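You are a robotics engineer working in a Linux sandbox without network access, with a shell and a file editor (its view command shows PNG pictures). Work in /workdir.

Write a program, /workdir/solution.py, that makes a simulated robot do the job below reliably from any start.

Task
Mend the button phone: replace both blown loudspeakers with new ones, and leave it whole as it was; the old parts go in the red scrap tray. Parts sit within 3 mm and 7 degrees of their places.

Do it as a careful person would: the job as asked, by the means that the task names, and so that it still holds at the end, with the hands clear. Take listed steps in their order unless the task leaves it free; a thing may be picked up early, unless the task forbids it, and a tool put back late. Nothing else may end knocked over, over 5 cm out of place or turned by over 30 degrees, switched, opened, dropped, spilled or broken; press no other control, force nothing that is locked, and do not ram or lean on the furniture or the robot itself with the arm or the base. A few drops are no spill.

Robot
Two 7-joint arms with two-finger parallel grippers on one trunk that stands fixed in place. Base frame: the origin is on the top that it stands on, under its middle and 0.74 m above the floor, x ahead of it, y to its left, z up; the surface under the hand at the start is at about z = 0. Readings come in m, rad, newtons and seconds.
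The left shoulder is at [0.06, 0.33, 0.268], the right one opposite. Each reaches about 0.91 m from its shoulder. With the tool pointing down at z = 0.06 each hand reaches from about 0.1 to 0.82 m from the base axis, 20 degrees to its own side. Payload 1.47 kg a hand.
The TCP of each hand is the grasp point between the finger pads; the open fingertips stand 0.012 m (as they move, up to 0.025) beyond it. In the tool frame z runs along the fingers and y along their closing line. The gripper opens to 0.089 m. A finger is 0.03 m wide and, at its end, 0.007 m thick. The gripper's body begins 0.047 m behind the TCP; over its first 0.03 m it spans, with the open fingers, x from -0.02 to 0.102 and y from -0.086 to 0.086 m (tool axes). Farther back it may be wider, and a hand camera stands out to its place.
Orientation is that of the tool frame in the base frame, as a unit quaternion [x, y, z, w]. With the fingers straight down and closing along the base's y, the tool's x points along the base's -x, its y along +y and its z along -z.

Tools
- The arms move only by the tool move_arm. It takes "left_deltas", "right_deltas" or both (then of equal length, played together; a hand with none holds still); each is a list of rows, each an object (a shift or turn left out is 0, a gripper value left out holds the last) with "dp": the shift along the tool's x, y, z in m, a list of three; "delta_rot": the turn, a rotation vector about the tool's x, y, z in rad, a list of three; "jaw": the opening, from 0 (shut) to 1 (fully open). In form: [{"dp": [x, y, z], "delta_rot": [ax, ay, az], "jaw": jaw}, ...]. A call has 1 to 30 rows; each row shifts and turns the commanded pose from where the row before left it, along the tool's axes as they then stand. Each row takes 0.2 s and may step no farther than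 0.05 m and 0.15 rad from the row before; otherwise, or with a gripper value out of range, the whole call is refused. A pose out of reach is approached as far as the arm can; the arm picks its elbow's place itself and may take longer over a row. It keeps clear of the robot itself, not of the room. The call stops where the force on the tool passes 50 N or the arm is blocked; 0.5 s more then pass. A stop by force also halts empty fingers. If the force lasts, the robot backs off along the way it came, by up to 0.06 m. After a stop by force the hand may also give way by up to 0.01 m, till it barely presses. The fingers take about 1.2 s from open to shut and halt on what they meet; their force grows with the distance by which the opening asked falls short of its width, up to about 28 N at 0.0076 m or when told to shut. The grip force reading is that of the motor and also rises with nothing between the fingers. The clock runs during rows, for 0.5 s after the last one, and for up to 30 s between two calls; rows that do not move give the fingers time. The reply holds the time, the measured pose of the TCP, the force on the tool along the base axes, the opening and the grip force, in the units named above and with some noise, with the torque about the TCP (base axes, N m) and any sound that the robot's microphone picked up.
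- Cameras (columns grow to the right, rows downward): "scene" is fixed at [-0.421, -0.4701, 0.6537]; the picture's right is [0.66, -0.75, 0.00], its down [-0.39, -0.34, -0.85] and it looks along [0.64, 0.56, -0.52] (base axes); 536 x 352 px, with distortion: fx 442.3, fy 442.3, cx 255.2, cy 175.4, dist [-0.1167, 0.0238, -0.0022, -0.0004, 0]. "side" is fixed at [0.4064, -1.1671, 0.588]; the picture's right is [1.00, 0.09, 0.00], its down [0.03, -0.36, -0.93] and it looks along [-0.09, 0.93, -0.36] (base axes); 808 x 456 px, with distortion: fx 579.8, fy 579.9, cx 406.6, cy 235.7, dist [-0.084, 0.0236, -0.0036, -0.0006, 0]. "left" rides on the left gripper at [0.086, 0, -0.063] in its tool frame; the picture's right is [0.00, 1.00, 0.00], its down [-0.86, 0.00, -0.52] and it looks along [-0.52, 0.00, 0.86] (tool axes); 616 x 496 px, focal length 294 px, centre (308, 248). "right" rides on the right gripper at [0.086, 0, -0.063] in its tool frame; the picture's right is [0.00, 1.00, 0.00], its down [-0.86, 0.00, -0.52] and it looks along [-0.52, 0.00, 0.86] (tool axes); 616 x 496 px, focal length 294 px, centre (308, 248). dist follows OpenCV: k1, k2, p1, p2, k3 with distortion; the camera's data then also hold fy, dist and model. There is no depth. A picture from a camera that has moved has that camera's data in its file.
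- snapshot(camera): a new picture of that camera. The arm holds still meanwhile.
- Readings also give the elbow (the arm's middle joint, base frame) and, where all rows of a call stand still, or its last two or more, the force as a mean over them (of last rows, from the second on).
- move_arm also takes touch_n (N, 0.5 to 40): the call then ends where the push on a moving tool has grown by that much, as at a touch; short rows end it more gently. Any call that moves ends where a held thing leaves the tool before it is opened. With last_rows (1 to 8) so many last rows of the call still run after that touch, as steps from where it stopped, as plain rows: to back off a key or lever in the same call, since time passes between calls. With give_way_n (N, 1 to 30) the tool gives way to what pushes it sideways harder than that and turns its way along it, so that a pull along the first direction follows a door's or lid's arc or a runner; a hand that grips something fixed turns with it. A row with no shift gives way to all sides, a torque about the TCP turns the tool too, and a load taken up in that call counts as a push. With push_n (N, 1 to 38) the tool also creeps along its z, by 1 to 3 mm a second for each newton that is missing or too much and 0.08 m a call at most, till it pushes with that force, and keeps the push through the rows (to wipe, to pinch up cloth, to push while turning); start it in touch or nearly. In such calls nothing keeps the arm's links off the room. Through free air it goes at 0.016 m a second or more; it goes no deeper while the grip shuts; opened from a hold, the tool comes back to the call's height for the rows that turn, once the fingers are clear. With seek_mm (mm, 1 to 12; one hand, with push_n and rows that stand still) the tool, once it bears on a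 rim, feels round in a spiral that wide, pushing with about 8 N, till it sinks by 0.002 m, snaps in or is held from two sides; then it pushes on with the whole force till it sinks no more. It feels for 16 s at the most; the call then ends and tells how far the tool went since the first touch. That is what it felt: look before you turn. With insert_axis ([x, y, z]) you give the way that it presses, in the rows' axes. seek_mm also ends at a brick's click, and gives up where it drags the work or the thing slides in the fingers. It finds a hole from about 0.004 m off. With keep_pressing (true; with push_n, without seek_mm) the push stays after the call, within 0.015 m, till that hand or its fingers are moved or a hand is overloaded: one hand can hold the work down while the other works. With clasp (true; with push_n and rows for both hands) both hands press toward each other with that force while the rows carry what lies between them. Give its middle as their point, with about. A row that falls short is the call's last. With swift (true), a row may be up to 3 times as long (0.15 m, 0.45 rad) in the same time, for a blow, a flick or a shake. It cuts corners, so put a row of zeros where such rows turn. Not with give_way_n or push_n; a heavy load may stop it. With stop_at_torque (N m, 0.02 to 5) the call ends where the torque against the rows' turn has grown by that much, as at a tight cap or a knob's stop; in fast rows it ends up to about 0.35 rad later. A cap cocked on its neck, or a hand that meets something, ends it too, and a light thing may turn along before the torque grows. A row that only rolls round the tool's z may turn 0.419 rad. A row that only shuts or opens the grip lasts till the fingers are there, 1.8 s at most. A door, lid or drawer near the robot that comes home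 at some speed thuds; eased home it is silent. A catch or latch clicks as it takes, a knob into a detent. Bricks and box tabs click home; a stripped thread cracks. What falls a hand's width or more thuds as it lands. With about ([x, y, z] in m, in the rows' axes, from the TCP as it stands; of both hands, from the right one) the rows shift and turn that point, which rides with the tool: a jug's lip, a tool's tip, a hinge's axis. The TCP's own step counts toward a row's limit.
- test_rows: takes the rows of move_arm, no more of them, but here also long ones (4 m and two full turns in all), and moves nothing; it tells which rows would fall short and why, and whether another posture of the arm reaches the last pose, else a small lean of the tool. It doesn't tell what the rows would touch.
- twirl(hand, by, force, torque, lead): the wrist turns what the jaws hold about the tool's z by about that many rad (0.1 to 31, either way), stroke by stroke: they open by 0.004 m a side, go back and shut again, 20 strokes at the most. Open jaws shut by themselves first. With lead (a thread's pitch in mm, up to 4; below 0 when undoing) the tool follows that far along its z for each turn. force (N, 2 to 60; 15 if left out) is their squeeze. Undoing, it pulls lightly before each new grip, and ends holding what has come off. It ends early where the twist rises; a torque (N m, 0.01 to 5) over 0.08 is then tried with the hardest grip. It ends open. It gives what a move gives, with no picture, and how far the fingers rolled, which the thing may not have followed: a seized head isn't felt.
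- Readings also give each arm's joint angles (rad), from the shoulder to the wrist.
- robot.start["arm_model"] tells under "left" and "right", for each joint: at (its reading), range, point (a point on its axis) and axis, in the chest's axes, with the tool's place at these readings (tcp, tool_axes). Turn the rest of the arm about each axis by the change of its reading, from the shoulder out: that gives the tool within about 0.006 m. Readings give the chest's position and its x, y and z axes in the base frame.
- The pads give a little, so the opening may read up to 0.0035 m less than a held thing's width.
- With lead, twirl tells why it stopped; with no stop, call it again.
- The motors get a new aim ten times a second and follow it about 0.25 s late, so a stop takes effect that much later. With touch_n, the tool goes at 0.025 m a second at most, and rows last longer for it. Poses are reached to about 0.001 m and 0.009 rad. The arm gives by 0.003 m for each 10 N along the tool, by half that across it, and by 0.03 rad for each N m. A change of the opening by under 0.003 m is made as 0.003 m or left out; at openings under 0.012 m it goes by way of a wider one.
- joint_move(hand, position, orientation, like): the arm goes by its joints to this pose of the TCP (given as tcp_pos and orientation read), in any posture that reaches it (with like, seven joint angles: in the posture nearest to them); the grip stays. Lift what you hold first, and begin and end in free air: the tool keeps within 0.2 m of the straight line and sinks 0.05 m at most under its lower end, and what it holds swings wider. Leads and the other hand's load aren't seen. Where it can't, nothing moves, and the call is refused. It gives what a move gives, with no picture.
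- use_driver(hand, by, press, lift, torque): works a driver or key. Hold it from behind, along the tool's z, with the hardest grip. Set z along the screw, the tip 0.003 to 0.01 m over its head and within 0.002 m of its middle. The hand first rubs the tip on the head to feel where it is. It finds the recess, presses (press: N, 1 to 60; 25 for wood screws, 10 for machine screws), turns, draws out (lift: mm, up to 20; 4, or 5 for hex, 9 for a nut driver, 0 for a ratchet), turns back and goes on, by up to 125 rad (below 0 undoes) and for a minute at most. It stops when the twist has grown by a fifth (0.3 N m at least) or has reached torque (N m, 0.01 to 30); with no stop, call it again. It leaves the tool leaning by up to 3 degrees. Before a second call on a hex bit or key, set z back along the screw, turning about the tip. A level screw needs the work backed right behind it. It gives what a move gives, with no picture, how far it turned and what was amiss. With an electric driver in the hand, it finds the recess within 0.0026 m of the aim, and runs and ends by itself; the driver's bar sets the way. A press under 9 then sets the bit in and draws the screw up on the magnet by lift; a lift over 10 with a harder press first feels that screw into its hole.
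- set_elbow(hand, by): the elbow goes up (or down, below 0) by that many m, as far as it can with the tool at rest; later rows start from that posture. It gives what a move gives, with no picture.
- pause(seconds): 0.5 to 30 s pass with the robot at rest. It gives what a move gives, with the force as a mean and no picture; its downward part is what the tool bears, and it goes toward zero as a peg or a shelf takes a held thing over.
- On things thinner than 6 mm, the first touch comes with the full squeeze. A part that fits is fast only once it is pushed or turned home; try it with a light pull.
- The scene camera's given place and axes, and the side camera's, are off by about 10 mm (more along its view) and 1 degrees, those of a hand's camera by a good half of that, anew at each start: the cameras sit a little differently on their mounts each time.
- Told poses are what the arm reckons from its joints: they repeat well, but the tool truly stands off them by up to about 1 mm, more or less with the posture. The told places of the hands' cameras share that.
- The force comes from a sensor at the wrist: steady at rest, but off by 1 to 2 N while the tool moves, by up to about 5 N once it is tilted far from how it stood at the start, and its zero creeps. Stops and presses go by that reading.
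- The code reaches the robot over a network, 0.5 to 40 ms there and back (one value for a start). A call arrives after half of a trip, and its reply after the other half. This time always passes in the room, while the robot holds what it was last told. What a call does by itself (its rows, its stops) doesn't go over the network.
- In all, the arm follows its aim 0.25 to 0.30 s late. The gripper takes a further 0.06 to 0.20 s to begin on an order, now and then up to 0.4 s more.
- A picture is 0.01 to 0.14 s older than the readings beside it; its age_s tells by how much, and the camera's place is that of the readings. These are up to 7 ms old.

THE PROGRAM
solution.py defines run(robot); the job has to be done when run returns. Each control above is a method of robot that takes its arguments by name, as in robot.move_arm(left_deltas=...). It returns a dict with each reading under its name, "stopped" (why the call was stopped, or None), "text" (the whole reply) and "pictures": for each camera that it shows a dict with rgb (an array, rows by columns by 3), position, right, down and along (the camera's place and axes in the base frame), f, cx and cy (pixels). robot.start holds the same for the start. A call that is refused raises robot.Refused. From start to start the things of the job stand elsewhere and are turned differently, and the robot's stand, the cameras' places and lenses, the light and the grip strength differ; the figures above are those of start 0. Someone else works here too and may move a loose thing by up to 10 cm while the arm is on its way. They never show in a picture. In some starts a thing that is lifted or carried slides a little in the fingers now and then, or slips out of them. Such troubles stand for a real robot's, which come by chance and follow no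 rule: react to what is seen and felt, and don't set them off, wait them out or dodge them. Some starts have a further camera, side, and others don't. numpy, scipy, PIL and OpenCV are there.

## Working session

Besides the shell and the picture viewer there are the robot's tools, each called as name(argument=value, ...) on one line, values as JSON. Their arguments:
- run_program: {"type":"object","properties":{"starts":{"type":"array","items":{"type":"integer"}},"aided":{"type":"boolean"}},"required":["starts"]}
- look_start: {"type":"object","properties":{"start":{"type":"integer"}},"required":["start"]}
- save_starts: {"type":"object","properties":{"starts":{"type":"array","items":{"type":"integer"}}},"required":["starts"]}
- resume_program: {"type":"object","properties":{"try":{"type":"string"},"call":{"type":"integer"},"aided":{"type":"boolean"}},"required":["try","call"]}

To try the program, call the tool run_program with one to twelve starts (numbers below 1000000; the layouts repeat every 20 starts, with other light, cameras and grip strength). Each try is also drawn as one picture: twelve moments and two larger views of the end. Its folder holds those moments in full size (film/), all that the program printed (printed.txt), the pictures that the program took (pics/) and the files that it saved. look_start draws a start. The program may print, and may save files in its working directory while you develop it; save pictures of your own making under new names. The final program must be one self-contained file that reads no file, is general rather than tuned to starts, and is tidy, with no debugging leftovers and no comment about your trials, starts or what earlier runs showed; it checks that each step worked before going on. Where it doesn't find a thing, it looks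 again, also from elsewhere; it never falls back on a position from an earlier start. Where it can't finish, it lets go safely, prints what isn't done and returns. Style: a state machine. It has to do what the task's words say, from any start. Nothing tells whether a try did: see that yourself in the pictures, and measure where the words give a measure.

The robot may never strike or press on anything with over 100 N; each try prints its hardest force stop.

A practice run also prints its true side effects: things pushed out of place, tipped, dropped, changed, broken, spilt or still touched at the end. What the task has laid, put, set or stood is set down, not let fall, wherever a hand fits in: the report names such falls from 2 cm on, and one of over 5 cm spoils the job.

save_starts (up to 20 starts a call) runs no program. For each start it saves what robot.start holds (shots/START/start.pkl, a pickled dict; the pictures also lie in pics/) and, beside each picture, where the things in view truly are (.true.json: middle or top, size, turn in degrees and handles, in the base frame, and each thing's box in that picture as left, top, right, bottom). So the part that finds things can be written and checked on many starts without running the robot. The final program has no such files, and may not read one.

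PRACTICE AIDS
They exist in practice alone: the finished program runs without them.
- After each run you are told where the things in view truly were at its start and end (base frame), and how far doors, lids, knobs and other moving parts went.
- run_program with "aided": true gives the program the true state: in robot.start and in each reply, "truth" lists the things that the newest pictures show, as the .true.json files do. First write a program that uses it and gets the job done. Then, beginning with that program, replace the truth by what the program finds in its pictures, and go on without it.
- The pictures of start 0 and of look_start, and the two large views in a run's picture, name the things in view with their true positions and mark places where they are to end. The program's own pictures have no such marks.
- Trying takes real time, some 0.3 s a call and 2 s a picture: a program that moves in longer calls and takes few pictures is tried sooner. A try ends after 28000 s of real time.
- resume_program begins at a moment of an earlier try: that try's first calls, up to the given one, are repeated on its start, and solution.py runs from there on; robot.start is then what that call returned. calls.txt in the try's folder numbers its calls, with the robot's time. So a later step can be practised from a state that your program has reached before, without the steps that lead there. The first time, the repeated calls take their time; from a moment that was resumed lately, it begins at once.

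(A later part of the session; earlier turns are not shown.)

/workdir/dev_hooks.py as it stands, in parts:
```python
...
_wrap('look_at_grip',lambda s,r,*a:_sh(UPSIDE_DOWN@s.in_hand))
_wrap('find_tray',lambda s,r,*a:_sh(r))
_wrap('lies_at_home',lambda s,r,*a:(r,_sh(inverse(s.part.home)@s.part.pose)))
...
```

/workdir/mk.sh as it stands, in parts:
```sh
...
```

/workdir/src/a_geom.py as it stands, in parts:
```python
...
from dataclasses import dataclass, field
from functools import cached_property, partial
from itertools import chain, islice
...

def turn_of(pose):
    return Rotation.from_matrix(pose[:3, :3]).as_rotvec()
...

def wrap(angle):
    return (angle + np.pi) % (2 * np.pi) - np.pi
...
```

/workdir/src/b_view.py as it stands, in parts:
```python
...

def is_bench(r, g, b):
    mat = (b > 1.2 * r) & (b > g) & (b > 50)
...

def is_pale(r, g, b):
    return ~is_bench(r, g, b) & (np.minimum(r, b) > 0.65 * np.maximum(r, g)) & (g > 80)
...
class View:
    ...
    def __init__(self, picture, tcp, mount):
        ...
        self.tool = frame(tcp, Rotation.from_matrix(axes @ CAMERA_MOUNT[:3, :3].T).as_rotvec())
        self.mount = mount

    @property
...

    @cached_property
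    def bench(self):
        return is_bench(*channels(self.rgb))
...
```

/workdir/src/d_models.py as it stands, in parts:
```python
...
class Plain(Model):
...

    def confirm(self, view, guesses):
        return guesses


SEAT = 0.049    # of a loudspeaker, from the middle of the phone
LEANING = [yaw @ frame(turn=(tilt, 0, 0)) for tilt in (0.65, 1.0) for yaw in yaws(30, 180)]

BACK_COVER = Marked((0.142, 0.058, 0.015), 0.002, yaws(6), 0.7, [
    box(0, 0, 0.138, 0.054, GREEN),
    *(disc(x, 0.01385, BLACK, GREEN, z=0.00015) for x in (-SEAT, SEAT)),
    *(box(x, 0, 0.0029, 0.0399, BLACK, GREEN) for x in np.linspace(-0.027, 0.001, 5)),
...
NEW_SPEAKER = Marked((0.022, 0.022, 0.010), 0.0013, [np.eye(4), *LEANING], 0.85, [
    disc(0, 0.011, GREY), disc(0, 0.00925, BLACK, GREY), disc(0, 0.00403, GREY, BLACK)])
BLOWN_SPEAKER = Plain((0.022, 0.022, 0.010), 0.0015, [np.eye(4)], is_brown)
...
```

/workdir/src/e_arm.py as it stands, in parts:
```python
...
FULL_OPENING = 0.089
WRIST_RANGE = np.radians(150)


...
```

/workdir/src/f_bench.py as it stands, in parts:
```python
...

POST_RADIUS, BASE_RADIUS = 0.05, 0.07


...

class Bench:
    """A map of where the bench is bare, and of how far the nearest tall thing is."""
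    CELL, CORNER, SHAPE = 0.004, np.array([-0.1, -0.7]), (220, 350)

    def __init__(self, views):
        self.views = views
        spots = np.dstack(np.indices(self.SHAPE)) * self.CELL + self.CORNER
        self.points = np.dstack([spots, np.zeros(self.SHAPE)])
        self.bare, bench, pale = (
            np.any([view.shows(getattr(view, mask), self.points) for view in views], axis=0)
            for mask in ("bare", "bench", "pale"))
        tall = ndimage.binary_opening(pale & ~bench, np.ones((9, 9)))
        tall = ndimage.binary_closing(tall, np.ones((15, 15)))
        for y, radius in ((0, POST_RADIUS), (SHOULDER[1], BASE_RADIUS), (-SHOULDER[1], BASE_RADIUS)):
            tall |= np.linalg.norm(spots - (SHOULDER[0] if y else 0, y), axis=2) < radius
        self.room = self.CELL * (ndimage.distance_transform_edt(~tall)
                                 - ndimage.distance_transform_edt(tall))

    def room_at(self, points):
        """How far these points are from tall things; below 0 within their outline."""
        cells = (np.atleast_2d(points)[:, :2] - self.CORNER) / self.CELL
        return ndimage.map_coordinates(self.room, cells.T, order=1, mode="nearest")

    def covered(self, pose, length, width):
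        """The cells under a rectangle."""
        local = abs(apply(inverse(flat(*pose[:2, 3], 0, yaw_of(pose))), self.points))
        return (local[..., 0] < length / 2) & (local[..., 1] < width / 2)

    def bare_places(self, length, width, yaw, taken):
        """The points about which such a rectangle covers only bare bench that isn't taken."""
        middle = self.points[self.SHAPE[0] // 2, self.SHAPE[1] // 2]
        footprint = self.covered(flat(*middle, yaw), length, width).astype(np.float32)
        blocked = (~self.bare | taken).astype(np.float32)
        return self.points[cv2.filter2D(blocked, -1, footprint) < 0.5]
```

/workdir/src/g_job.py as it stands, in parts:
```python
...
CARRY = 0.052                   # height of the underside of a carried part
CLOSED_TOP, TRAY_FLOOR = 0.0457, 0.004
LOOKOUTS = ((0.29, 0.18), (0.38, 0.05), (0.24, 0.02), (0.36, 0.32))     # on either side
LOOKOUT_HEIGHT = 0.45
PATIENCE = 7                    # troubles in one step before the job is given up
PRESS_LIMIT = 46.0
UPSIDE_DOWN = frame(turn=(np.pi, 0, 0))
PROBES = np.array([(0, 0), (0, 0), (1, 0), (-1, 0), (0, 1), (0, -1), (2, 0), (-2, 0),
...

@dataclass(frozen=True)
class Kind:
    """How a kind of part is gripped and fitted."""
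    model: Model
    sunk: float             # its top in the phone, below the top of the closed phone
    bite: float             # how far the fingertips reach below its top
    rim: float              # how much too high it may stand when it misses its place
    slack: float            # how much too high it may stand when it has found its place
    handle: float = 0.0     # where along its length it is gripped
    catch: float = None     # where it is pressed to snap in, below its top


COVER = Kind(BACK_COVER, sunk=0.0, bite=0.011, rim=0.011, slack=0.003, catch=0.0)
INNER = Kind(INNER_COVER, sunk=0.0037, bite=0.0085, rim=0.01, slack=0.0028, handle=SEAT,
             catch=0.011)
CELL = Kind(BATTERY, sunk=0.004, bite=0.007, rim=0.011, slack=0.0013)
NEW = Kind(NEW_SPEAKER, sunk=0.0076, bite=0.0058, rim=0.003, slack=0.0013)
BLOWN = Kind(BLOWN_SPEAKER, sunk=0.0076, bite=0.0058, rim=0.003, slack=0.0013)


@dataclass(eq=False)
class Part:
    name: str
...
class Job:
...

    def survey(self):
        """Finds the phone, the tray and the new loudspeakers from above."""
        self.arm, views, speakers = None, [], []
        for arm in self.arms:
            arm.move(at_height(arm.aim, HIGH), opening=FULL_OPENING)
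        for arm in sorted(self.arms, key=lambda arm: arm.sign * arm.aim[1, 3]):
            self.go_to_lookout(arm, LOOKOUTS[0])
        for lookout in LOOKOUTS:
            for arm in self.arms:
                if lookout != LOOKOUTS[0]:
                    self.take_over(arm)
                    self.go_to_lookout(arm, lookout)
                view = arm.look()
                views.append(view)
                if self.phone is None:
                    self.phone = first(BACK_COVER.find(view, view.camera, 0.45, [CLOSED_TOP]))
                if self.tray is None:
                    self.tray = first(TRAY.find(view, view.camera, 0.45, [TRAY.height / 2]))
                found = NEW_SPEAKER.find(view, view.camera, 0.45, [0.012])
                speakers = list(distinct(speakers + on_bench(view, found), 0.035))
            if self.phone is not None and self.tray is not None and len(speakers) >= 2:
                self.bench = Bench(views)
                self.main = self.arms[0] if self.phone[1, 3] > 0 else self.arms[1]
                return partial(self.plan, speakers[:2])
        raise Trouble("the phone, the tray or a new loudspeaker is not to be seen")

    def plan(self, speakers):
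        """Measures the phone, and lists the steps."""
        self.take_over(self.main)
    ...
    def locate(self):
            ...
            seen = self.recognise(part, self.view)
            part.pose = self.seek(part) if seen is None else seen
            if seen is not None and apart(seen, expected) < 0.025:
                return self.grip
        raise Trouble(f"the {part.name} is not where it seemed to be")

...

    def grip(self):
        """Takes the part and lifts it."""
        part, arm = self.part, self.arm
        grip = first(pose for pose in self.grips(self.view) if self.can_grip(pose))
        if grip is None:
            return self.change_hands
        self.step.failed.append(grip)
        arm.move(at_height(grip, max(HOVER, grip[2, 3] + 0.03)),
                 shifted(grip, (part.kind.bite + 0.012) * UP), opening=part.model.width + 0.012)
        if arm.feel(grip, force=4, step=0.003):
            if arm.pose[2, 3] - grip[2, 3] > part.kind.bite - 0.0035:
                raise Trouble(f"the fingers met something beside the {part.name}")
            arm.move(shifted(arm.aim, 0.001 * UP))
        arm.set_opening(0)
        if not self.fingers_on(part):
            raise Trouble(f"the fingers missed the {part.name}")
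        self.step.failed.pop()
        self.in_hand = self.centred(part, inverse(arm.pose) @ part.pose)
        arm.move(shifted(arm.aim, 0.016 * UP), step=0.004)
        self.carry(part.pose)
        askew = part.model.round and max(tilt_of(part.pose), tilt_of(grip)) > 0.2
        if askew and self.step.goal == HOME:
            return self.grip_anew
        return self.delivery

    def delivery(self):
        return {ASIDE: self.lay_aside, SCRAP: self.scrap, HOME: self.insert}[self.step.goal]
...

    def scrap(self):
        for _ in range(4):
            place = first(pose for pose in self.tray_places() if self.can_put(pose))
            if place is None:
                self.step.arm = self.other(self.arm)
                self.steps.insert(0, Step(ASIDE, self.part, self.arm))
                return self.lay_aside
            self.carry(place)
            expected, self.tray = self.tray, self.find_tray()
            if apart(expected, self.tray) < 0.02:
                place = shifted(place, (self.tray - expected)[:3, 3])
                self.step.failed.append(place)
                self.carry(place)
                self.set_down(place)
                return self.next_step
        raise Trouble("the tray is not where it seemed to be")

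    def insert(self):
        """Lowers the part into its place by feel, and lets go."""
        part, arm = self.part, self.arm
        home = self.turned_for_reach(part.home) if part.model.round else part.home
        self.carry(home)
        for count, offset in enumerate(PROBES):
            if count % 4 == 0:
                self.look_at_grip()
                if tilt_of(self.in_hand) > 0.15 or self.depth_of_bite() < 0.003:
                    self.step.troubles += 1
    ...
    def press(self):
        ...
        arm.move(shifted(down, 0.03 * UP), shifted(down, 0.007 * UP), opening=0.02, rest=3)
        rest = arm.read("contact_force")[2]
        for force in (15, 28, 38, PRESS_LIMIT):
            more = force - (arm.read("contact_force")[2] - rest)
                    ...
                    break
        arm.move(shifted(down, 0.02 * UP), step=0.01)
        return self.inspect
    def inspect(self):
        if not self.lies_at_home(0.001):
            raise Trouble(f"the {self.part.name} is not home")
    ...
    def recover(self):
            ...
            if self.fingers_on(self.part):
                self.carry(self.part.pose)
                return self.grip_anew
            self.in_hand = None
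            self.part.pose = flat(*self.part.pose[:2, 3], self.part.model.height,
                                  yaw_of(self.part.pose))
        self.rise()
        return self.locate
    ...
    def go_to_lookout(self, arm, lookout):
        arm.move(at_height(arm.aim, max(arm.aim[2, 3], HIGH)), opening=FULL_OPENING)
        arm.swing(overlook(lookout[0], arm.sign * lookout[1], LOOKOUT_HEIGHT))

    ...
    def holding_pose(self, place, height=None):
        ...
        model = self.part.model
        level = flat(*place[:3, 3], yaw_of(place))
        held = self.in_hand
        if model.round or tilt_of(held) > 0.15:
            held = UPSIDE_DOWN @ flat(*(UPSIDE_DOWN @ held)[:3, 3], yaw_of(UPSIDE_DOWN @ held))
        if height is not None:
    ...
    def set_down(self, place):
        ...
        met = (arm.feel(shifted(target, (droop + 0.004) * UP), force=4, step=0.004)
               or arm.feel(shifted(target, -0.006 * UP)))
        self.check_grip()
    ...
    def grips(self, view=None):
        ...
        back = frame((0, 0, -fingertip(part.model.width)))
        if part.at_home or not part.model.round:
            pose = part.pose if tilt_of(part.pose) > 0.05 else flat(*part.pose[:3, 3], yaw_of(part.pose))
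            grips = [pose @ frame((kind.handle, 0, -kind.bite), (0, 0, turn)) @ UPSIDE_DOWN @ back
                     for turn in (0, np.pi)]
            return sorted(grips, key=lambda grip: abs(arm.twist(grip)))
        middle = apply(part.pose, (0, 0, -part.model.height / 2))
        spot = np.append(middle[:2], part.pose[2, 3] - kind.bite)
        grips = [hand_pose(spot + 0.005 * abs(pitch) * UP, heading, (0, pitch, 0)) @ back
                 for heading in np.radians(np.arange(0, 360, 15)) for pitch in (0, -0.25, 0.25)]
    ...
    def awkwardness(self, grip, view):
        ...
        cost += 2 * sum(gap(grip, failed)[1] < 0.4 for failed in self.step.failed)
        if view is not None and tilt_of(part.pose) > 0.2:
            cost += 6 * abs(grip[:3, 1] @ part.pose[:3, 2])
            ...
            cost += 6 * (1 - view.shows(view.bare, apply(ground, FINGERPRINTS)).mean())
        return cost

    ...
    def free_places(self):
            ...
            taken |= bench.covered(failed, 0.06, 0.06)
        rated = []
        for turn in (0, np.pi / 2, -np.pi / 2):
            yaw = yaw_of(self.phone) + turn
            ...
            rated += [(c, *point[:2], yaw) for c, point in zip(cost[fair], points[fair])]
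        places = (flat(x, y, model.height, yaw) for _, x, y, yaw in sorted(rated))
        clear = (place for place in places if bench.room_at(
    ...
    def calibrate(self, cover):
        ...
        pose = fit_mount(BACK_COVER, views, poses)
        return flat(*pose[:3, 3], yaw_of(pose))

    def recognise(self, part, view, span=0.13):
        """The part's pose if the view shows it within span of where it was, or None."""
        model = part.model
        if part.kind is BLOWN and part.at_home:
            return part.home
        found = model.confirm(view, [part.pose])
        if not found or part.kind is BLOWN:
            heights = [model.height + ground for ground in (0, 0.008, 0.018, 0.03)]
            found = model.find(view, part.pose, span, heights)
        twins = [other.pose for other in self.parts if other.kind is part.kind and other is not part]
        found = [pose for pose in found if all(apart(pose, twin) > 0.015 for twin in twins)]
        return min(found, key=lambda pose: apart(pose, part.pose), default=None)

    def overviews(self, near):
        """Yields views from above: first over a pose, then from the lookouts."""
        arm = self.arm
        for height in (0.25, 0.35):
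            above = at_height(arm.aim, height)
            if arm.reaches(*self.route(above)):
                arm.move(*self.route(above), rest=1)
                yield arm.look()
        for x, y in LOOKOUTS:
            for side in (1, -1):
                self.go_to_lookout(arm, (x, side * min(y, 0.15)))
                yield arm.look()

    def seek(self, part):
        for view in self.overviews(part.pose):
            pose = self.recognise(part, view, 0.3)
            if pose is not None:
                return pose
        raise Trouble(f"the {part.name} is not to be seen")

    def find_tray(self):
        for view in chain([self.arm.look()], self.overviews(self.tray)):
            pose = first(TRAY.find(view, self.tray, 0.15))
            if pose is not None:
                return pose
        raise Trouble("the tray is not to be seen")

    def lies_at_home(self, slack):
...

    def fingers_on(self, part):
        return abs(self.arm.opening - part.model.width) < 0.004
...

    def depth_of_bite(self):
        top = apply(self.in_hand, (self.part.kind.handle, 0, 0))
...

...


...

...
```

```bash
cd /workdir && cat > tmp/s3.py <<'E'
exec(open('/workdir/dv.py').read())
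ims=[]
for n in (22,24,23,30):
    v=load('runs/017_start5/v%03d.pkl'%n); c=v.project(np.array([.403,.01,.011])).astype(int); print(c,v.camera[:3,3])
    im=v.rgb[c[1]-50:c[1]+50,c[0]-50:c[0]+50]; ims.append(cv2.resize(im,(400,400),interpolation=cv2.INTER_CUBIC))
save(np.hstack(ims),'tmp/a.png')
E
python tmp/s3.py; cut -c1-150 runs/017_start3/log.txt | head -70
```

```text
[309 254] [ 0.40398593 -0.07767289  0.14703111]
[304 236] [ 0.40124957 -0.06670355  0.14779682]
[308 168] [ 0.40332169 -0.07740738  0.30758299]
[304 238] [ 0.40076061 -0.06782146  0.1483367 ]
0s survey  
      look v001 
      look v002 
4s plan  
      look v003 
      look v004 
      look v005 
      look v006 
      look v007 
      look v008 
    calibrate (array([ 222.6, -116.6,   45.4,    0. ,    0. ,  -45.2]), array([ 3.5, -1.6, -9.7, -0.5, -0.4, -0.4]))
46s locate back cover right
      look v009 [([0.223, -0.117, 0.038], -45.0, 0)]
    recognise (array([ 222.7, -116.6,   45.6,   -0. ,   -0. ,  -45.2]), 'home', array([ 0.1,  0.1,  0.2, -0. , -0. ,  0. ]))
48s grip back cover right
       51.7 {'touch_n': 4}   [ 222.7 -116.4   56.6] [0.1, 0.0, 0.0] 0.07
       55.0   ['heard: pop'] [ 222.6 -116.4   72.2] [0.0, 0.0, -0.3] 0.058
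56s lay_aside back cover right
      look v010 [([0.264, -0.441, 0.058], -45.0, 0)]
    look_at_grip [   0.     0.1  -11.     0.3   -0.2 -179.9]
       62.9 {'touch_n': 4}   [ 264.3 -439.9   29.7] [0.3, -0.1, -0.2] 0.058
       64.8 {'touch_n': 3.0} row 7 (right hand): touch  [ 264.6 -440.1   26.3] [0.4, -0.1, 0.3] 0.058
    set_down [ 264.  -440.    15.     0.     0.   -45.2]
done: lay aside the back cover
68s locate battery right
      look v011 [([0.223, -0.117, 0.036], -45.0, 0)]
    recognise (array([ 222.6, -116.6,   41.6,   -0. ,   -0.3,  -45.3]), 'home', array([ 0. , -0.1,  0.2, -0. , -0.3, -0.1]))
71s grip battery right
       73.7 {'touch_n': 4}   [ 222.6 -116.8   59. ] [0.1, -0.1, -0.1] 0.0553
78s lay_aside battery right
      look v012 [([0.398, -0.484, 0.057], -45.0, 1)]
    look_at_grip [  0.    0.3 -18.    0.2  -1.7 179.9]
       85.5 {'touch_n': 4}   [ 396.5 -485.3   32.9] [0.1, -0.2, -0.5] 0.0428
       87.5 {'touch_n': 3.0} row 7 (right hand): touch  [ 396.1 -485.3   28.6] [-0.4, 0.2, 0.7] 0.0428
    set_down [ 396.  -484.    11.     0.     0.   -45.2]
done: lay aside the battery
90s locate inner cover right
      look v013 [([0.223, -0.117, 0.035], -45.0, 0)]
    recognise (array([ 222.8, -116.5,   41.9,    0. ,    0.2,  -45.2]), 'home', array([0. , 0.2, 0.2, 0. , 0.2, 0. ]))
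96s grip inner cover right
       99.4 {'touch_n': 4}   [ 257.  -151.    55.9] [0.1, -0.1, 0.2] 0.0632
       102.7   ['heard: pop'] [ 257.2 -151.2   72.3] [0.1, -0.2, -0.1] 0.0511
104s lay_aside inner cover right
trouble: there is no room for the inner cover
104s recover inner cover right
106s grip_anew inner cover right
106s lay_aside inner cover right
trouble: there is no room for the inner cover
106s recover inner cover right
107s grip_anew inner cover right
107s lay_aside inner cover right
trouble: there is no room for the inner cover
107s recover inner cover right
108s grip_anew inner cover right
108s lay_aside inner cover right
trouble: there is no room for the inner cover
108s recover inner cover right
110s grip_anew inner cover right
110s lay_aside inner cover right
trouble: there is no room for the inner cover
110s recover inner cover right
111s grip_anew inner cover right
111s lay_aside inner cover right
trouble: there is no room for the inner cover
111s recover inner cover right
112s grip_anew inner cover right
112s lay_aside inner cover right
trouble: there is no room for the inner cover
112s recover inner cover right
114s grip_anew inner cover right
```

View /workdir/tmp/a.png

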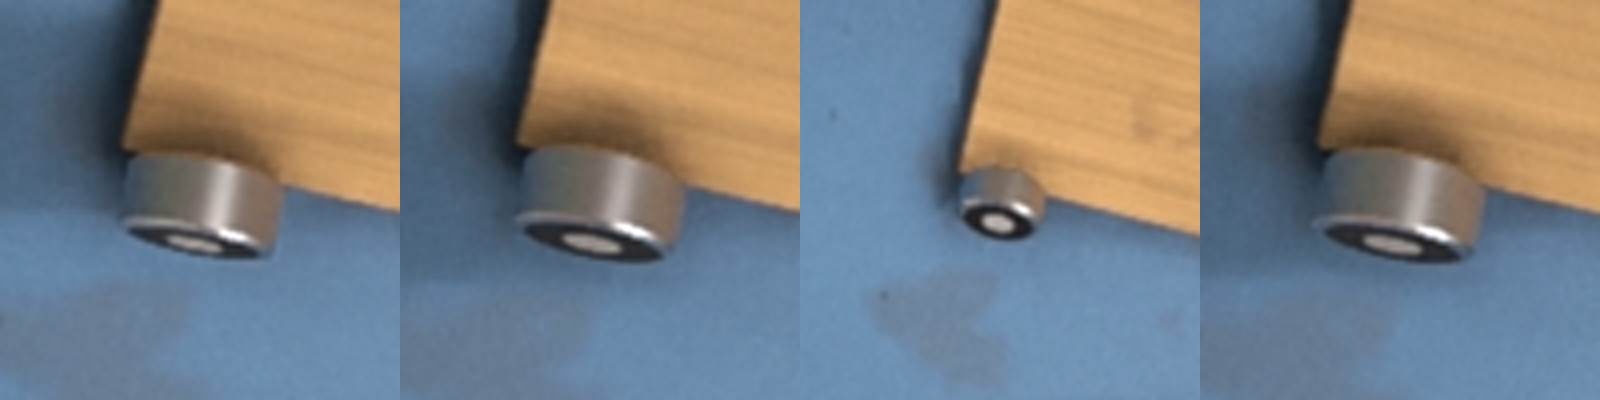

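View /workdir/runs/017_start3/film.png

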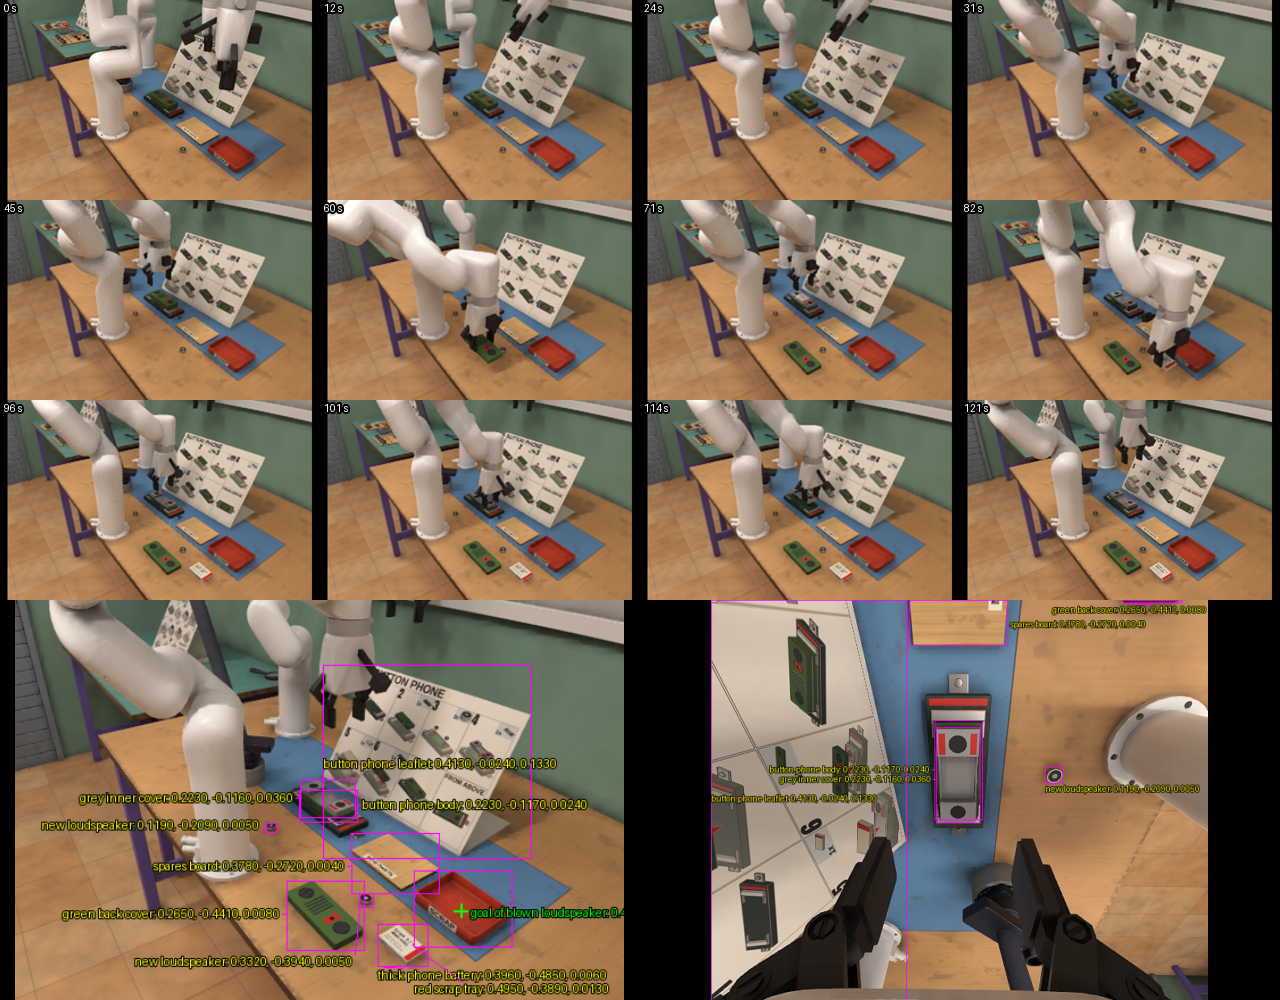

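```bash
cd /workdir && cat > tmp/m1.py <<'E'
exec(open('/workdir/dv.py').read()); exec(open('src/e_arm.py').read()); exec(open('src/f_bench.py').read())
ims=[]
for run in sys.argv[1:]:
    V=[load(f'runs/{run}/v%03d.pkl'%n) for n in (1,2)]
    b=Bench(V)
    im=np.zeros((*b.SHAPE,3),np.float32)
    for v in V:
        c=v.colours(v.project(b.points)); m=(c.max(2)>50)&(im.max(2)<1)|v.shows(v.bare,b.points); im[m]=c[m]
    im2=im.copy(); im2[b.bare]=(255,255,255); im2[(b.room<.09)&b.bare]=(255,200,200); im2[b.room<0]=(255,0,255)
    for sg in (1,-1):
        d=np.linalg.norm(b.points[...,:2]-(.06,.33*sg),axis=2); im2[abs(d-.23)<.002]=(0,0,0); im2[abs(d-.65)<.002]=(0,0,0)
    ims.append(cv2.resize(np.hstack([im[::-1,::-1],im2[::-1,::-1]]),None,fx=2.2,fy=2.2,interpolation=cv2.INTER_NEAREST))
save(np.vstack(ims),'tmp/a.png')
E
python tmp/m1.py 017_start3 017_start7
```

```text
(no output)
```

View /workdir/tmp/a.png

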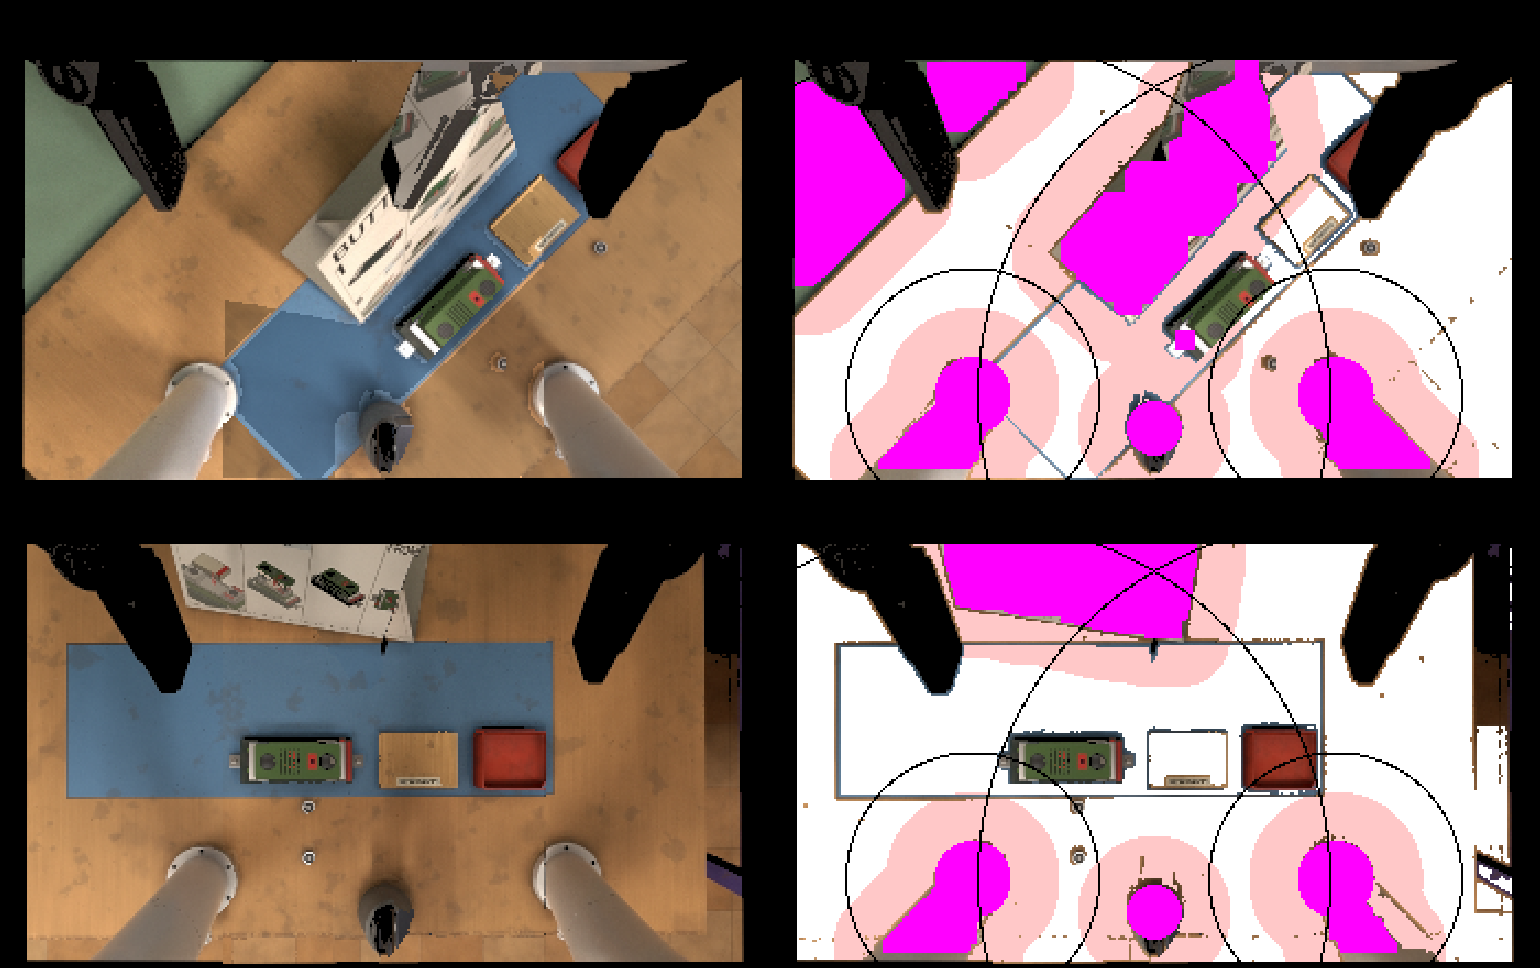

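```bash
cd /workdir && python - <<'E'
def sub(f,a,b):
    s=open(f).read(); assert s.count(a)==1,(f,a,s.count(a)); open(f,'w').write(s.replace(a,b))
def between(f,a,b,new):
    s=open(f).read(); i=s.index(a); j=s.index(b,i) if b else len(s); open(f,'w').write(s[:i]+new+s[j:])
a='src/a_geom.py'; b='src/b_view.py'; d='src/d_models.py'; e='src/e_arm.py'; fb='src/f_bench.py'; g='src/g_job.py'

sub(a,'''def turn_of(pose):''','''def levelled(pose):
    return flat(*pose[:3, 3], yaw_of(pose))


def turn_of(pose):''')
sub(a,'''def wrap(angle):''','''def first(items):
    return next(iter(items), None)


def wrap(angle):''')
between(b,'def is_bench','def is_pale','''def is_mat(r, g, b):
    return (b > 1.2 * r) & (b > g) & (b > 50)


def is_bench(r, g, b):
    return is_mat(r, g, b) | (r > 1.5 * b) & (r > 1.1 * g) & (r < 1.6 * g) & (r > 60)


''')
between(b,'    @cached_property\n    def bench',None,'''    def along_sight(self, pose, z):
        """The pose moved along the line of sight to this height."""
        sight = pose[:3, 3] - self.camera[:3, 3]
        return shifted(pose, sight * (z - pose[2, 3]) / sight[2])

    def settled(self, pose, heights, tolerance):
        """Distance is what a picture tells worst: puts the pose at a known height close to it."""
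        z = min(heights, key=lambda z: abs(z - pose[2, 3]))
        return self.along_sight(pose, z) if abs(z - pose[2, 3]) < tolerance else pose

    def shows(self, test, points):
        """Whether these points in space pass a test of the colours; False beyond the picture."""
        pixels = np.moveaxis(self.project(points)[..., ::-1], -1, 0)
        return ndimage.map_coordinates(test(*channels(self.rgb)), pixels, order=0)
''')
sub(b,'''def is_pale(r, g, b):''','''def is_bare(r, g, b):
    edges = ndimage.morphological_gradient(np.log([r, g, b]), (1, 3, 3)).max(axis=0)
    return ndimage.binary_erosion(is_bench(r, g, b) & (edges < 0.16))


def is_pale(r, g, b):''')
sub(b,'''        return ndimage.map_coordinates(test(*channels(self.rgb)), pixels, order=0)
''','''        if test not in self.masks:
            self.masks[test] = test(*channels(self.rgb))
        return ndimage.map_coordinates(self.masks[test], pixels, order=0)
''')
sub(b,"        self.mount = mount\n","        self.mount, self.masks = mount, {}\n")
sub(a,"from functools import cached_property, partial","from functools import partial")
sub(d,"disc(0, 0.00925, BLACK, GREY)","disc(0, 0.00928, BLACK, GREY)")
sub(d,'''    def confirm(self, view, guesses):
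        return guesses
''','''    def confirm(self, view, guesses):
        return [pose for pose in guesses if not self.round or self.outlined(view, pose)]

    def outlined(self, view, pose):
        """Whether the disc has a sharp edge on most sides, which a shadow has not."""
        rays = disc(0, self.width / 2, None).outline[:, None] * np.arange(0.7, 1.75, 0.05)[:, None]
        colours = np.log(view.colours(view.project(apply(pose, rays))) + 10)
        steps = np.linalg.norm(colours[:, 4:] - colours[:, :-4], axis=2).max(axis=1)
        return (steps > 0.4).mean() > 0.75
''')
between(fb,'class Bench',None,'''class Bench:
    """A map of where the bench is bare, and of how far the nearest tall thing is."""
    CELL, CORNER, SHAPE = 0.004, np.array([-0.1, -0.7]), (220, 350)

    def __init__(self, views, phone):
        spots = np.dstack(np.indices(self.SHAPE)) * self.CELL + self.CORNER
        self.points = np.dstack([spots, np.zeros(self.SHAPE)])
        bare, mat, bench, pale = (np.any([view.shows(test, self.points) for view in views], axis=0)
                                  for test in (is_bare, is_mat, is_bench, is_pale))
        jig = self.covered(phone, *JIG)
        self.bare = bare & ~jig & (self.distance_to(self.solid(mat)) < APRON)
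        tall = ndimage.binary_closing(self.solid(pale & ~bench & ~jig), np.ones((15, 15)))
        for spot, radius in COLUMNS:
            tall |= np.linalg.norm(spots - spot, axis=2) < radius
        self.room = self.distance_to(tall) - self.distance_to(~tall)

    @staticmethod
    def solid(cells):
        return ndimage.binary_opening(cells, np.ones((9, 9)))

    def distance_to(self, cells):
        return self.CELL * ndimage.distance_transform_edt(~cells)

    def room_at(self, points):
        """How far these points are from tall things; below 0 within their outline."""
        cells = (np.atleast_2d(points)[:, :2] - self.CORNER) / self.CELL
        return ndimage.map_coordinates(self.room, cells.T, order=1, mode="nearest")

    def covered(self, pose, length, width):
        """The cells under a rectangle."""
        local = abs(apply(inverse(levelled(pose)), self.points))
        return (local[..., 0] < length / 2) & (local[..., 1] < width / 2)

    def bare_places(self, model, handle, yaw, taken):
        """The points at which a part, and the fingers beside its handle, have bare bench."""
        middle = flat(*self.points[self.SHAPE[0] // 2, self.SHAPE[1] // 2], yaw)
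        footprint = self.covered(middle, model.length + 0.024, model.width + 0.024)
        footprint |= self.covered(middle @ frame((handle, 0, 0)), 0.05, model.width + 0.05)
        blocked = (~self.bare | taken).astype(np.float32)
        return self.points[cv2.filter2D(blocked, -1, footprint.astype(np.float32)) < 0.5]
''')
sub(fb,"POST_RADIUS, BASE_RADIUS = 0.05, 0.07\n",'''COLUMNS = (((0, 0), 0.05), (SHOULDER, 0.07), ((SHOULDER[0], -SHOULDER[1]), 0.07))   # the robot's own
JIG = (0.25, 0.09)
APRON = 0.2     # wood farther than this from the mat might be the floor, which looks alike
''')
sub(e,"WRIST_RANGE = np.radians(150)\n","WRIST_RANGE = np.radians(150)   # of its roll, to either side\n")

# ---- job
sub(g,"PRESS_LIMIT = 46.0\n","PRESSES = (24, 32, 40)          # forces with which a cover is pressed, one after the other\n")
between(g,"@dataclass(frozen=True)\nclass Kind","@dataclass(eq=False)",'''@dataclass(frozen=True)
class Kind:
    """How a kind of part is gripped and fitted."""
    model: Model
    sunk: float             # its top in the phone, below the top of the closed phone
    bite: float             # how far the fingertips reach below its top
    rim: float              # how much too high it may stand when it misses its place
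    slack: float            # how much too high it may stand when it has found its place
    handles: tuple = (0,)   # where along its length it can be gripped, the best first
    catch: float = None     # where it is pressed to snap in, below its top


COVER = Kind(BACK_COVER, sunk=0.0, bite=0.011, rim=0.011, slack=0.003,
             handles=(0, 0.035, -0.035), catch=0.0)
INNER = Kind(INNER_COVER, sunk=0.0036, bite=0.0085, rim=0.01, slack=0.0028,
             handles=(SEAT, -SEAT), catch=0.011)
CELL = Kind(BATTERY, sunk=0.0038, bite=0.007, rim=0.011, slack=0.0013, handles=(0, 0.015, -0.015))
NEW = Kind(NEW_SPEAKER, sunk=0.0077, bite=0.0058, rim=0.003, slack=0.001)
BLOWN = Kind(BLOWN_SPEAKER, sunk=0.0077, bite=0.0058, rim=0.003, slack=0.001)


''')
sub(g,"CLOSED_TOP, TRAY_FLOOR = 0.0457, 0.004\n","CLOSED_TOP, TRAY_FLOOR = 0.0457, 0.004\nGROUNDS = (0, 0.008, 0.016, 0.028)      # bench, spares board, jig, the phone's circuit board\n")
between(g,"    def survey(self):","    def plan(",'''    def survey(self):
        """Finds the phone, the tray and the new loudspeakers from above."""
        self.arm, views, speakers = None, [], []
        for arm in self.arms:
            arm.move(at_height(arm.aim, HIGH))
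        for arm in sorted(self.arms, key=lambda arm: arm.sign * arm.aim[1, 3]):
            self.go_to_lookout(arm, LOOKOUTS[0])
        for lookout in LOOKOUTS:
            for arm in self.arms:
                if lookout != LOOKOUTS[0]:
                    self.take_over(arm)
                    self.go_to_lookout(arm, lookout)
                for view in arm.looks_past_fingers():
                    views.append(view)
                    if self.phone is None:
                        self.phone = first(BACK_COVER.find(view, view.camera, 0.45, [CLOSED_TOP]))
                    if self.tray is None:
                        self.tray = first(TRAY.find(view, view.camera, 0.45, [TRAY.height / 2]))
                    if len(speakers) < 2:
                        found = NEW_SPEAKER.find(view, view.camera, 0.45, [NEW_SPEAKER.height])
                        speakers = list(distinct(speakers + on_bench(view, found), 0.035))
            if self.phone is not None and self.tray is not None and len(speakers) >= 2:
                self.bench = Bench(views, self.phone)
                self.main = self.arms[0] if self.phone[1, 3] > 0 else self.arms[1]
                return partial(self.plan, speakers[:2])
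        raise Trouble("the phone, the tray or a new loudspeaker is not to be seen")

''')
open(e,'a').write('''
    def looks_past_fingers(self):
        """Two views, of which one shows what the fingers hide in the other."""
        for opening in sorted((FULL_OPENING, 0.015), key=lambda width: abs(width - self.opening)):
            if abs(opening - self.opening) > 0.01:
                self.set_opening(opening)
            yield self.look()
''')
sub(g,'''        arm.move(at_height(arm.aim, max(arm.aim[2, 3], HIGH)), opening=FULL_OPENING)
''','''        if arm.aim[2, 3] < HIGH - 0.01:
            arm.move(at_height(arm.aim, HIGH))
''')
sub(g,"return [pose for pose in poses if view.shows(view.bench, pose[:3, 3] + ring).mean() > 0.45]",
 "poses = [pose for pose in poses if view.shows(is_bench, pose[:3, 3] + ring).mean() > 0.45]\n    return [view.along_sight(pose, NEW_SPEAKER.height + 0.004) for pose in poses]")
sub(g,'"""Those of the poses that the view shows with bench around them."""','"""Those of the loudspeakers that the view shows with bench around them, at its height."""')
between(g,"def first(items)","def on_bench","")
between(g,"    def grip(self):","    def delivery(",'''    def grip(self):
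        """Takes the part and lifts it."""
        part, arm = self.part, self.arm
        grip = first(pose for pose in self.grips(self.view) if self.can_grip(pose))
        if grip is None:
            return self.change_hands
        self.step.failed.append(grip)
        arm.move(at_height(grip, max(HOVER, grip[2, 3] + 0.03)),
                 shifted(grip, (part.kind.bite + 0.014) * UP), opening=part.model.width + 0.012)
        askew = part.model.round and max(tilt_of(part.pose), tilt_of(grip)) > 0.2
        if arm.feel(grip, force=4, step=0.003):
            least_bite = -0.002 if askew or part.kind is BLOWN else 0.0035
            if part.kind.bite - (arm.pose[2, 3] - grip[2, 3]) < least_bite:
                raise Trouble(f"the fingers met something beside the {part.name}")
            arm.move(shifted(arm.aim, 0.001 * UP))
        arm.set_opening(0)
        if not self.fingers_on(part):
            arm.set_opening(part.model.width + 0.012)
            raise Trouble(f"the fingers missed the {part.name}")
        self.step.failed.pop()
        self.in_hand = self.centred(part, inverse(arm.pose) @ part.pose)
        arm.move(shifted(arm.aim, 0.016 * UP), step=0.004)
        self.carry(part.pose)
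        return self.grip_anew if askew and self.step.goal == HOME else self.delivery

''')
between(g,"    def scrap(self):","    def insert(",'''    def scrap(self):
        """Sets the part down in the tray, and sees that it lies there."""
        for _ in range(4):
            place = first(pose for pose in self.tray_places() if self.can_put(pose))
            if place is None:
                self.step.arm = self.other(self.arm)
                self.steps.insert(0, Step(ASIDE, self.part, self.arm))
                return self.lay_aside
            self.carry(place)
            shift = self.find_tray()
            if np.linalg.norm(shift) < 0.02:
                break
        else:
            raise Trouble("the tray is not where it seemed to be")
        place = shifted(place, shift)
        self.step.failed.append(place)
        self.carry(place)
        self.set_down(place)
        view = self.arm.look()
        around = view.shows(is_red, apply(place, disc(0, 0.02, None).outline)).mean()
        within = view.shows(is_red, apply(place, disc(0, 0.004, None).outline)).mean()
        if around < 0.5 or within > 0.7:
            raise Trouble(f"the {self.part.name} does not lie in the tray")
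        return self.next_step

''')
between(g,"        rest = arm.read(\"contact_force\")[2]\n","        arm.move(shifted(down, 0.02 * UP), step=0.01)",'''        for force in PRESSES:
            arm.feel(shifted(down, -0.02 * UP), force, step=0.0008)
            if arm.heard("snap"):
                break
''')
sub(g,"if not self.lies_at_home(0.001):","if not self.lies_at_home(0.0008):")
sub(g,'''                self.carry(self.part.pose)
                return self.grip_anew
            self.in_hand = None
            self.part.pose = flat(*self.part.pose[:2, 3], self.part.model.height,
                                  yaw_of(self.part.pose))
''','''                self.carry(self.part.pose)
                return self.grip_anew if self.step.goal == HOME else self.delivery
            self.in_hand = None
            self.part.pose = self.fallen(self.part.pose)
''')
sub(g,"level = flat(*place[:3, 3], yaw_of(place))","level = levelled(place)")
sub(g,"held = UPSIDE_DOWN @ flat(*(UPSIDE_DOWN @ held)[:3, 3], yaw_of(UPSIDE_DOWN @ held))","held = UPSIDE_DOWN @ levelled(UPSIDE_DOWN @ held)")
sub(g,"or arm.feel(shifted(target, -0.006 * UP)))","or arm.feel(shifted(target, -0.012 * UP)))")
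between(g,"        if part.at_home or not part.model.round:\n            pose = part.pose if","        middle = apply(part.pose",'''        if part.at_home or not part.model.round:
            pose = part.pose if tilt_of(part.pose) > 0.05 else levelled(part.pose)
            grips = []
            for handle in np.roll(kind.handles, -len(self.step.failed)):
                grip = pose @ frame((handle, 0, -kind.bite)) @ UPSIDE_DOWN @ back
                grips += sorted((grip, grip @ flat(0, 0, 0, np.pi)), key=lambda p: abs(arm.twist(p)))
            return grips
''')
between(g,"        if view is not None and tilt_of(part.pose) > 0.2:","        return cost",'''        if tilt_of(part.pose) > 0.2:
            toward_camera, toward_finger = grip[:3, :2].T @ part.pose[:3, 2]
            cost += 6 * abs(toward_finger) - (2 * toward_camera if view is None else 0)
        elif view is not None:
            cost += 6 * (1 - view.shows(is_bare, apply(ground, FINGERPRINTS)).mean())
''')
sub(g,'''            part.pose = self.seek(part) if seen is None else seen
            if seen is not None and apart(seen, expected) < 0.025:
                return self.grip
''','''            if seen is None:
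                self.step.failed.append(above)
            part.pose = self.seek(part) if seen is None else seen
            if seen is not None and apart(seen, expected) < 0.025:
                return self.grip
''')
between(g,"        rated = []\n        for turn in (0, np.pi / 2","        places = (flat(x, y, model.height",'''        rated, handle = [], self.handle()
        for turn in np.pi / 4 * np.arange(-2, 3):
            yaw = yaw_of(self.phone) + turn
            points = bench.bare_places(model, handle, yaw, taken)
            hand = apply(flat(0, 0, 0, yaw), (handle, 0, 0)) + points
            fair = bench.room_at(hand) > 0.09
            for arm in self.arms:
                distance = np.linalg.norm(hand[:, :2] - arm.shoulder, axis=1)
                fair &= (distance > 0.23) & (distance < (0.65 if arm in (self.arm, self.main) else 2))
            cost = np.linalg.norm(points[:, :2] - self.phone[:2, 3], axis=1) + 0.06 * abs(turn)
            rated += [(c, *point[:2], yaw) for c, point in zip(cost[fair], points[fair])]
''')
sub(g,"        return flat(*pose[:3, 3], yaw_of(pose))\n\n    def recognise","        return levelled(pose)\n\n    def recognise")
between(g,"    def recognise(","    def fingers_on",'''    def recognise(self, part, view, span=0.13):
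        """The part's pose if the view shows it within span of where it was, or None."""
        model = part.model
        if part.kind is BLOWN and part.at_home and not self.step.troubles:
            return part.home
        tops = self.phone[2, 3] - CLOSED_TOP + model.height + np.array(GROUNDS)
        found = [] if part.kind is BLOWN else model.confirm(view, [part.pose])
        found = found or model.find(view, part.pose, span, list(tops))
        if part.kind is BLOWN:
            found = [self.fallen(view.along_sight(pose, tops[-1])) for pose in found]
            found = [view.along_sight(at_height(pose, tops[-1]), pose[2, 3]) for pose in found]
        elif part.kind is NEW:
            found = [view.settled(pose, tops, 0.0035 * (tilt_of(pose) < 0.1)) for pose in found]
        twins = [other.pose for other in self.parts if other.kind is part.kind and other is not part]
        found = [pose for pose in found if all(apart(pose, twin) > 0.015 for twin in twins)]
        return min(found, key=lambda pose: apart(pose, part.pose), default=None)

    def fallen(self, pose):
        """Where the part would lie if it fell straight down from this pose."""
        along, across = abs(apply(inverse(self.phone), pose[:3, 3])[:2])
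        on_phone = along < BACK_COVER.length / 2 and across < BACK_COVER.width / 2
        return at_height(levelled(pose), GROUNDS[-1 if on_phone else 0] + self.part.model.height)

    def overviews(self):
        """Yields views from above: first from over the hand's place, then from the lookouts."""
        arm = self.arm
        for height in (0.2, 0.33):
            above = at_height(arm.aim, height)
            if arm.reaches(above):
                arm.move(above, rest=1)
                yield arm.look()
        for x, y in LOOKOUTS:
            for side in (1, -1):
                self.go_to_lookout(arm, (x, side * min(y, 0.15)))
                yield arm.look()

    def seek(self, part):
        for view in self.overviews():
            pose = self.recognise(part, view, 0.25)
            if pose is not None:
                return pose
        raise Trouble(f"the {part.name} is not to be seen")

    def find_tray(self):
        """Looks where the tray stands now; returns how it has shifted, with what lies in it."""
        for view in chain([self.arm.look()], self.overviews()):
            pose = first(TRAY.find(view, self.tray, 0.15))
            if pose is not None:
                shift = (pose - self.tray)[:3, 3]
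                for part in self.parts:
                    if apart(part.pose, self.tray) < TRAY.width / 2 and np.linalg.norm(shift) > 0.02:
                        part.pose = shifted(part.pose, shift)
                self.tray = pose
                return shift
        raise Trouble("the tray is not to be seen")

    def lies_at_home(self, slack):
        """Looks whether the part lies in its place, at most slack too high at any point."""
        part = self.part
        self.hover(part.home, (heading_and_lean(self.arm.aim)[0], (0, 0, 0)))
        pose = first(part.model.confirm(self.view, [part.home]))
        if pose is None:
            return False
        if part.model.round:
            pose = self.view.settled(pose, [part.home[2, 3]], 0.003)
        part.pose, off = pose, inverse(part.home) @ pose
        rise = off[2, 3] + max(tilt_of(off) - 0.01, 0) * part.model.length
        return np.linalg.norm(off[:2, 3]) < 0.0015 and rise < slack

''')
between(g,"    def depth_of_bite(self):","def on_bench",'''    def handle(self):
        """Where along its length the held part is gripped."""
        return apply(inverse(self.in_hand), (0, 0, fingertip(self.arm.opening)))[0]

    def depth_of_bite(self):
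        return fingertip(self.arm.opening) - apply(self.in_hand, (self.handle(), 0, 0))[2]

    def look_at_grip(self):
        """Measures how the held part sits between the fingers."""
        if self.part.kind is BLOWN:
            return
        model, view = self.part.model, self.arm.look()
        held = view.tool @ self.in_hand
        pose = first(model.confirm(view, [held], GRIPPED, shown=0.8))
        if pose is None:
            handle = frame((self.handle(), 0, 0))
            guesses = [held @ handle @ frame((x, 0, z), (0, pitch, 0)) @ inverse(handle)
                       for x in np.arange(-0.009, 0.01, 0.003) for z in (0, -0.003)
                       for pitch in (0, -0.15, 0.15)]
            pose = first(model.confirm(view, guesses, GRIPPED, shown=0.7))
        if pose is not None:
            if model.round:
                pose = view.settled(pose, [held[2, 3]], 0.002)
            self.in_hand = inverse(view.tool) @ pose


''')
s=open(g).read()
s=s.replace('''            found = [self.fallen(view.along_sight(pose, tops[-1])) for pose in found]
            found = [view.along_sight(at_height(pose, tops[-1]), pose[2, 3]) for pose in found]
''','''            found = [view.along_sight(pose, self.fallen(view.along_sight(pose, tops[-1]))[2, 3])
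                     for pose in found]
''')
open(g,'w').write(s)
sub('dev_hooks.py',"_wrap('find_tray',lambda s,r,*a:_sh(r))","_wrap('find_tray',lambda s,r,*a:_sh(s.tray))")
E
./mk.sh dev_hooks.py
cat > tmp/p1.py <<'E'
exec(open('/workdir/dv.py').read())
for f in 'efg': exec(open(glob.glob(f'src/{f}_*.py')[0]).read())
from truth import truth
np.set_printoptions(suppress=True,linewidth=200,precision=3)
class A: pass
ims=[]
for s in range(20):
    run=glob.glob(f'runs/01[34]_start{s}')[0]
    V=[load(f) for f in sorted(glob.glob(run+'/v*.pkl'))]
    T=truth(s); P=lambda n:[flat(*t['centre'],np.radians(t['yaw'])) for t in T if n in t['name']]
    J=Job.__new__(Job); J.phone=at_height(P('cover')[0],.0457); J.tray=P('tray')[0]; J.bench=Bench(V,J.phone)
    J.arms=[]
    for sg in (1,-1):
        a=A(); a.shoulder=np.array([.06,.33*sg]); a.opening=.05; J.arms.append(a)
    J.main=J.arm=J.arms[0 if J.phone[1,3]>0 else 1]
    J.turned_for_reach=lambda p:p
    J.parts=[Part('',k,J.phone,J.phone) for k in (COVER,CELL,INNER,NEW)]+[Part('',NEW,J.phone,p) for p in P('louds')]
    out=[]; b=J.bench
    im=np.zeros((*b.SHAPE,3),np.float32)
    for v in V:
        c=v.colours(v.project(b.points)); m=(c.max(2)>50)&(im.max(2)<1)|v.shows(is_bare,b.points); im[m]=c[m]
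    im[b.bare]=im[b.bare]*.6+100; im[b.room<0]=im[b.room<0]*(1,.5,1)
    for p in J.parts[:4]:
        J.steps=[Step(ASIDE,p,J.arm)]; J.in_hand=UPSIDE_DOWN@frame((-p.kind.handles[0],0,-.015))
        L=list(J.free_places()); out.append(len(L))
        if L: p.pose=L[0]; im[b.covered(p.pose,p.model.length,p.model.width)]=(0,255,0)
    print(s,out); ims.append(im[::-1,::-1])
save(np.vstack([np.hstack(ims[i:i+5]) for i in range(0,20,5)]),'tmp/a.png')
E
python tmp/p1.py
```

```text
1399 lines
0 [12, 12, 12, 12]
1 [12, 12, 12, 12]
2 [12, 12, 12, 12]
3 [1, 0, 1, 8]
4 [12, 12, 12, 12]
5 [12, 12, 12, 12]
6 [12, 12, 12, 12]
7 [12, 12, 12, 12]
8 [12, 12, 12, 12]
9 [12, 12, 12, 12]
10 [10, 12, 5, 12]
11 [12, 12, 12, 12]
12 [6, 12, 6, 12]
13 [12, 12, 12, 12]
14 [12, 12, 12, 12]
15 [12, 12, 12, 12]
16 [12, 12, 9, 12]
17 [12, 12, 7, 12]
18 [12, 12, 12, 12]
19 [12, 12, 8, 12]
```

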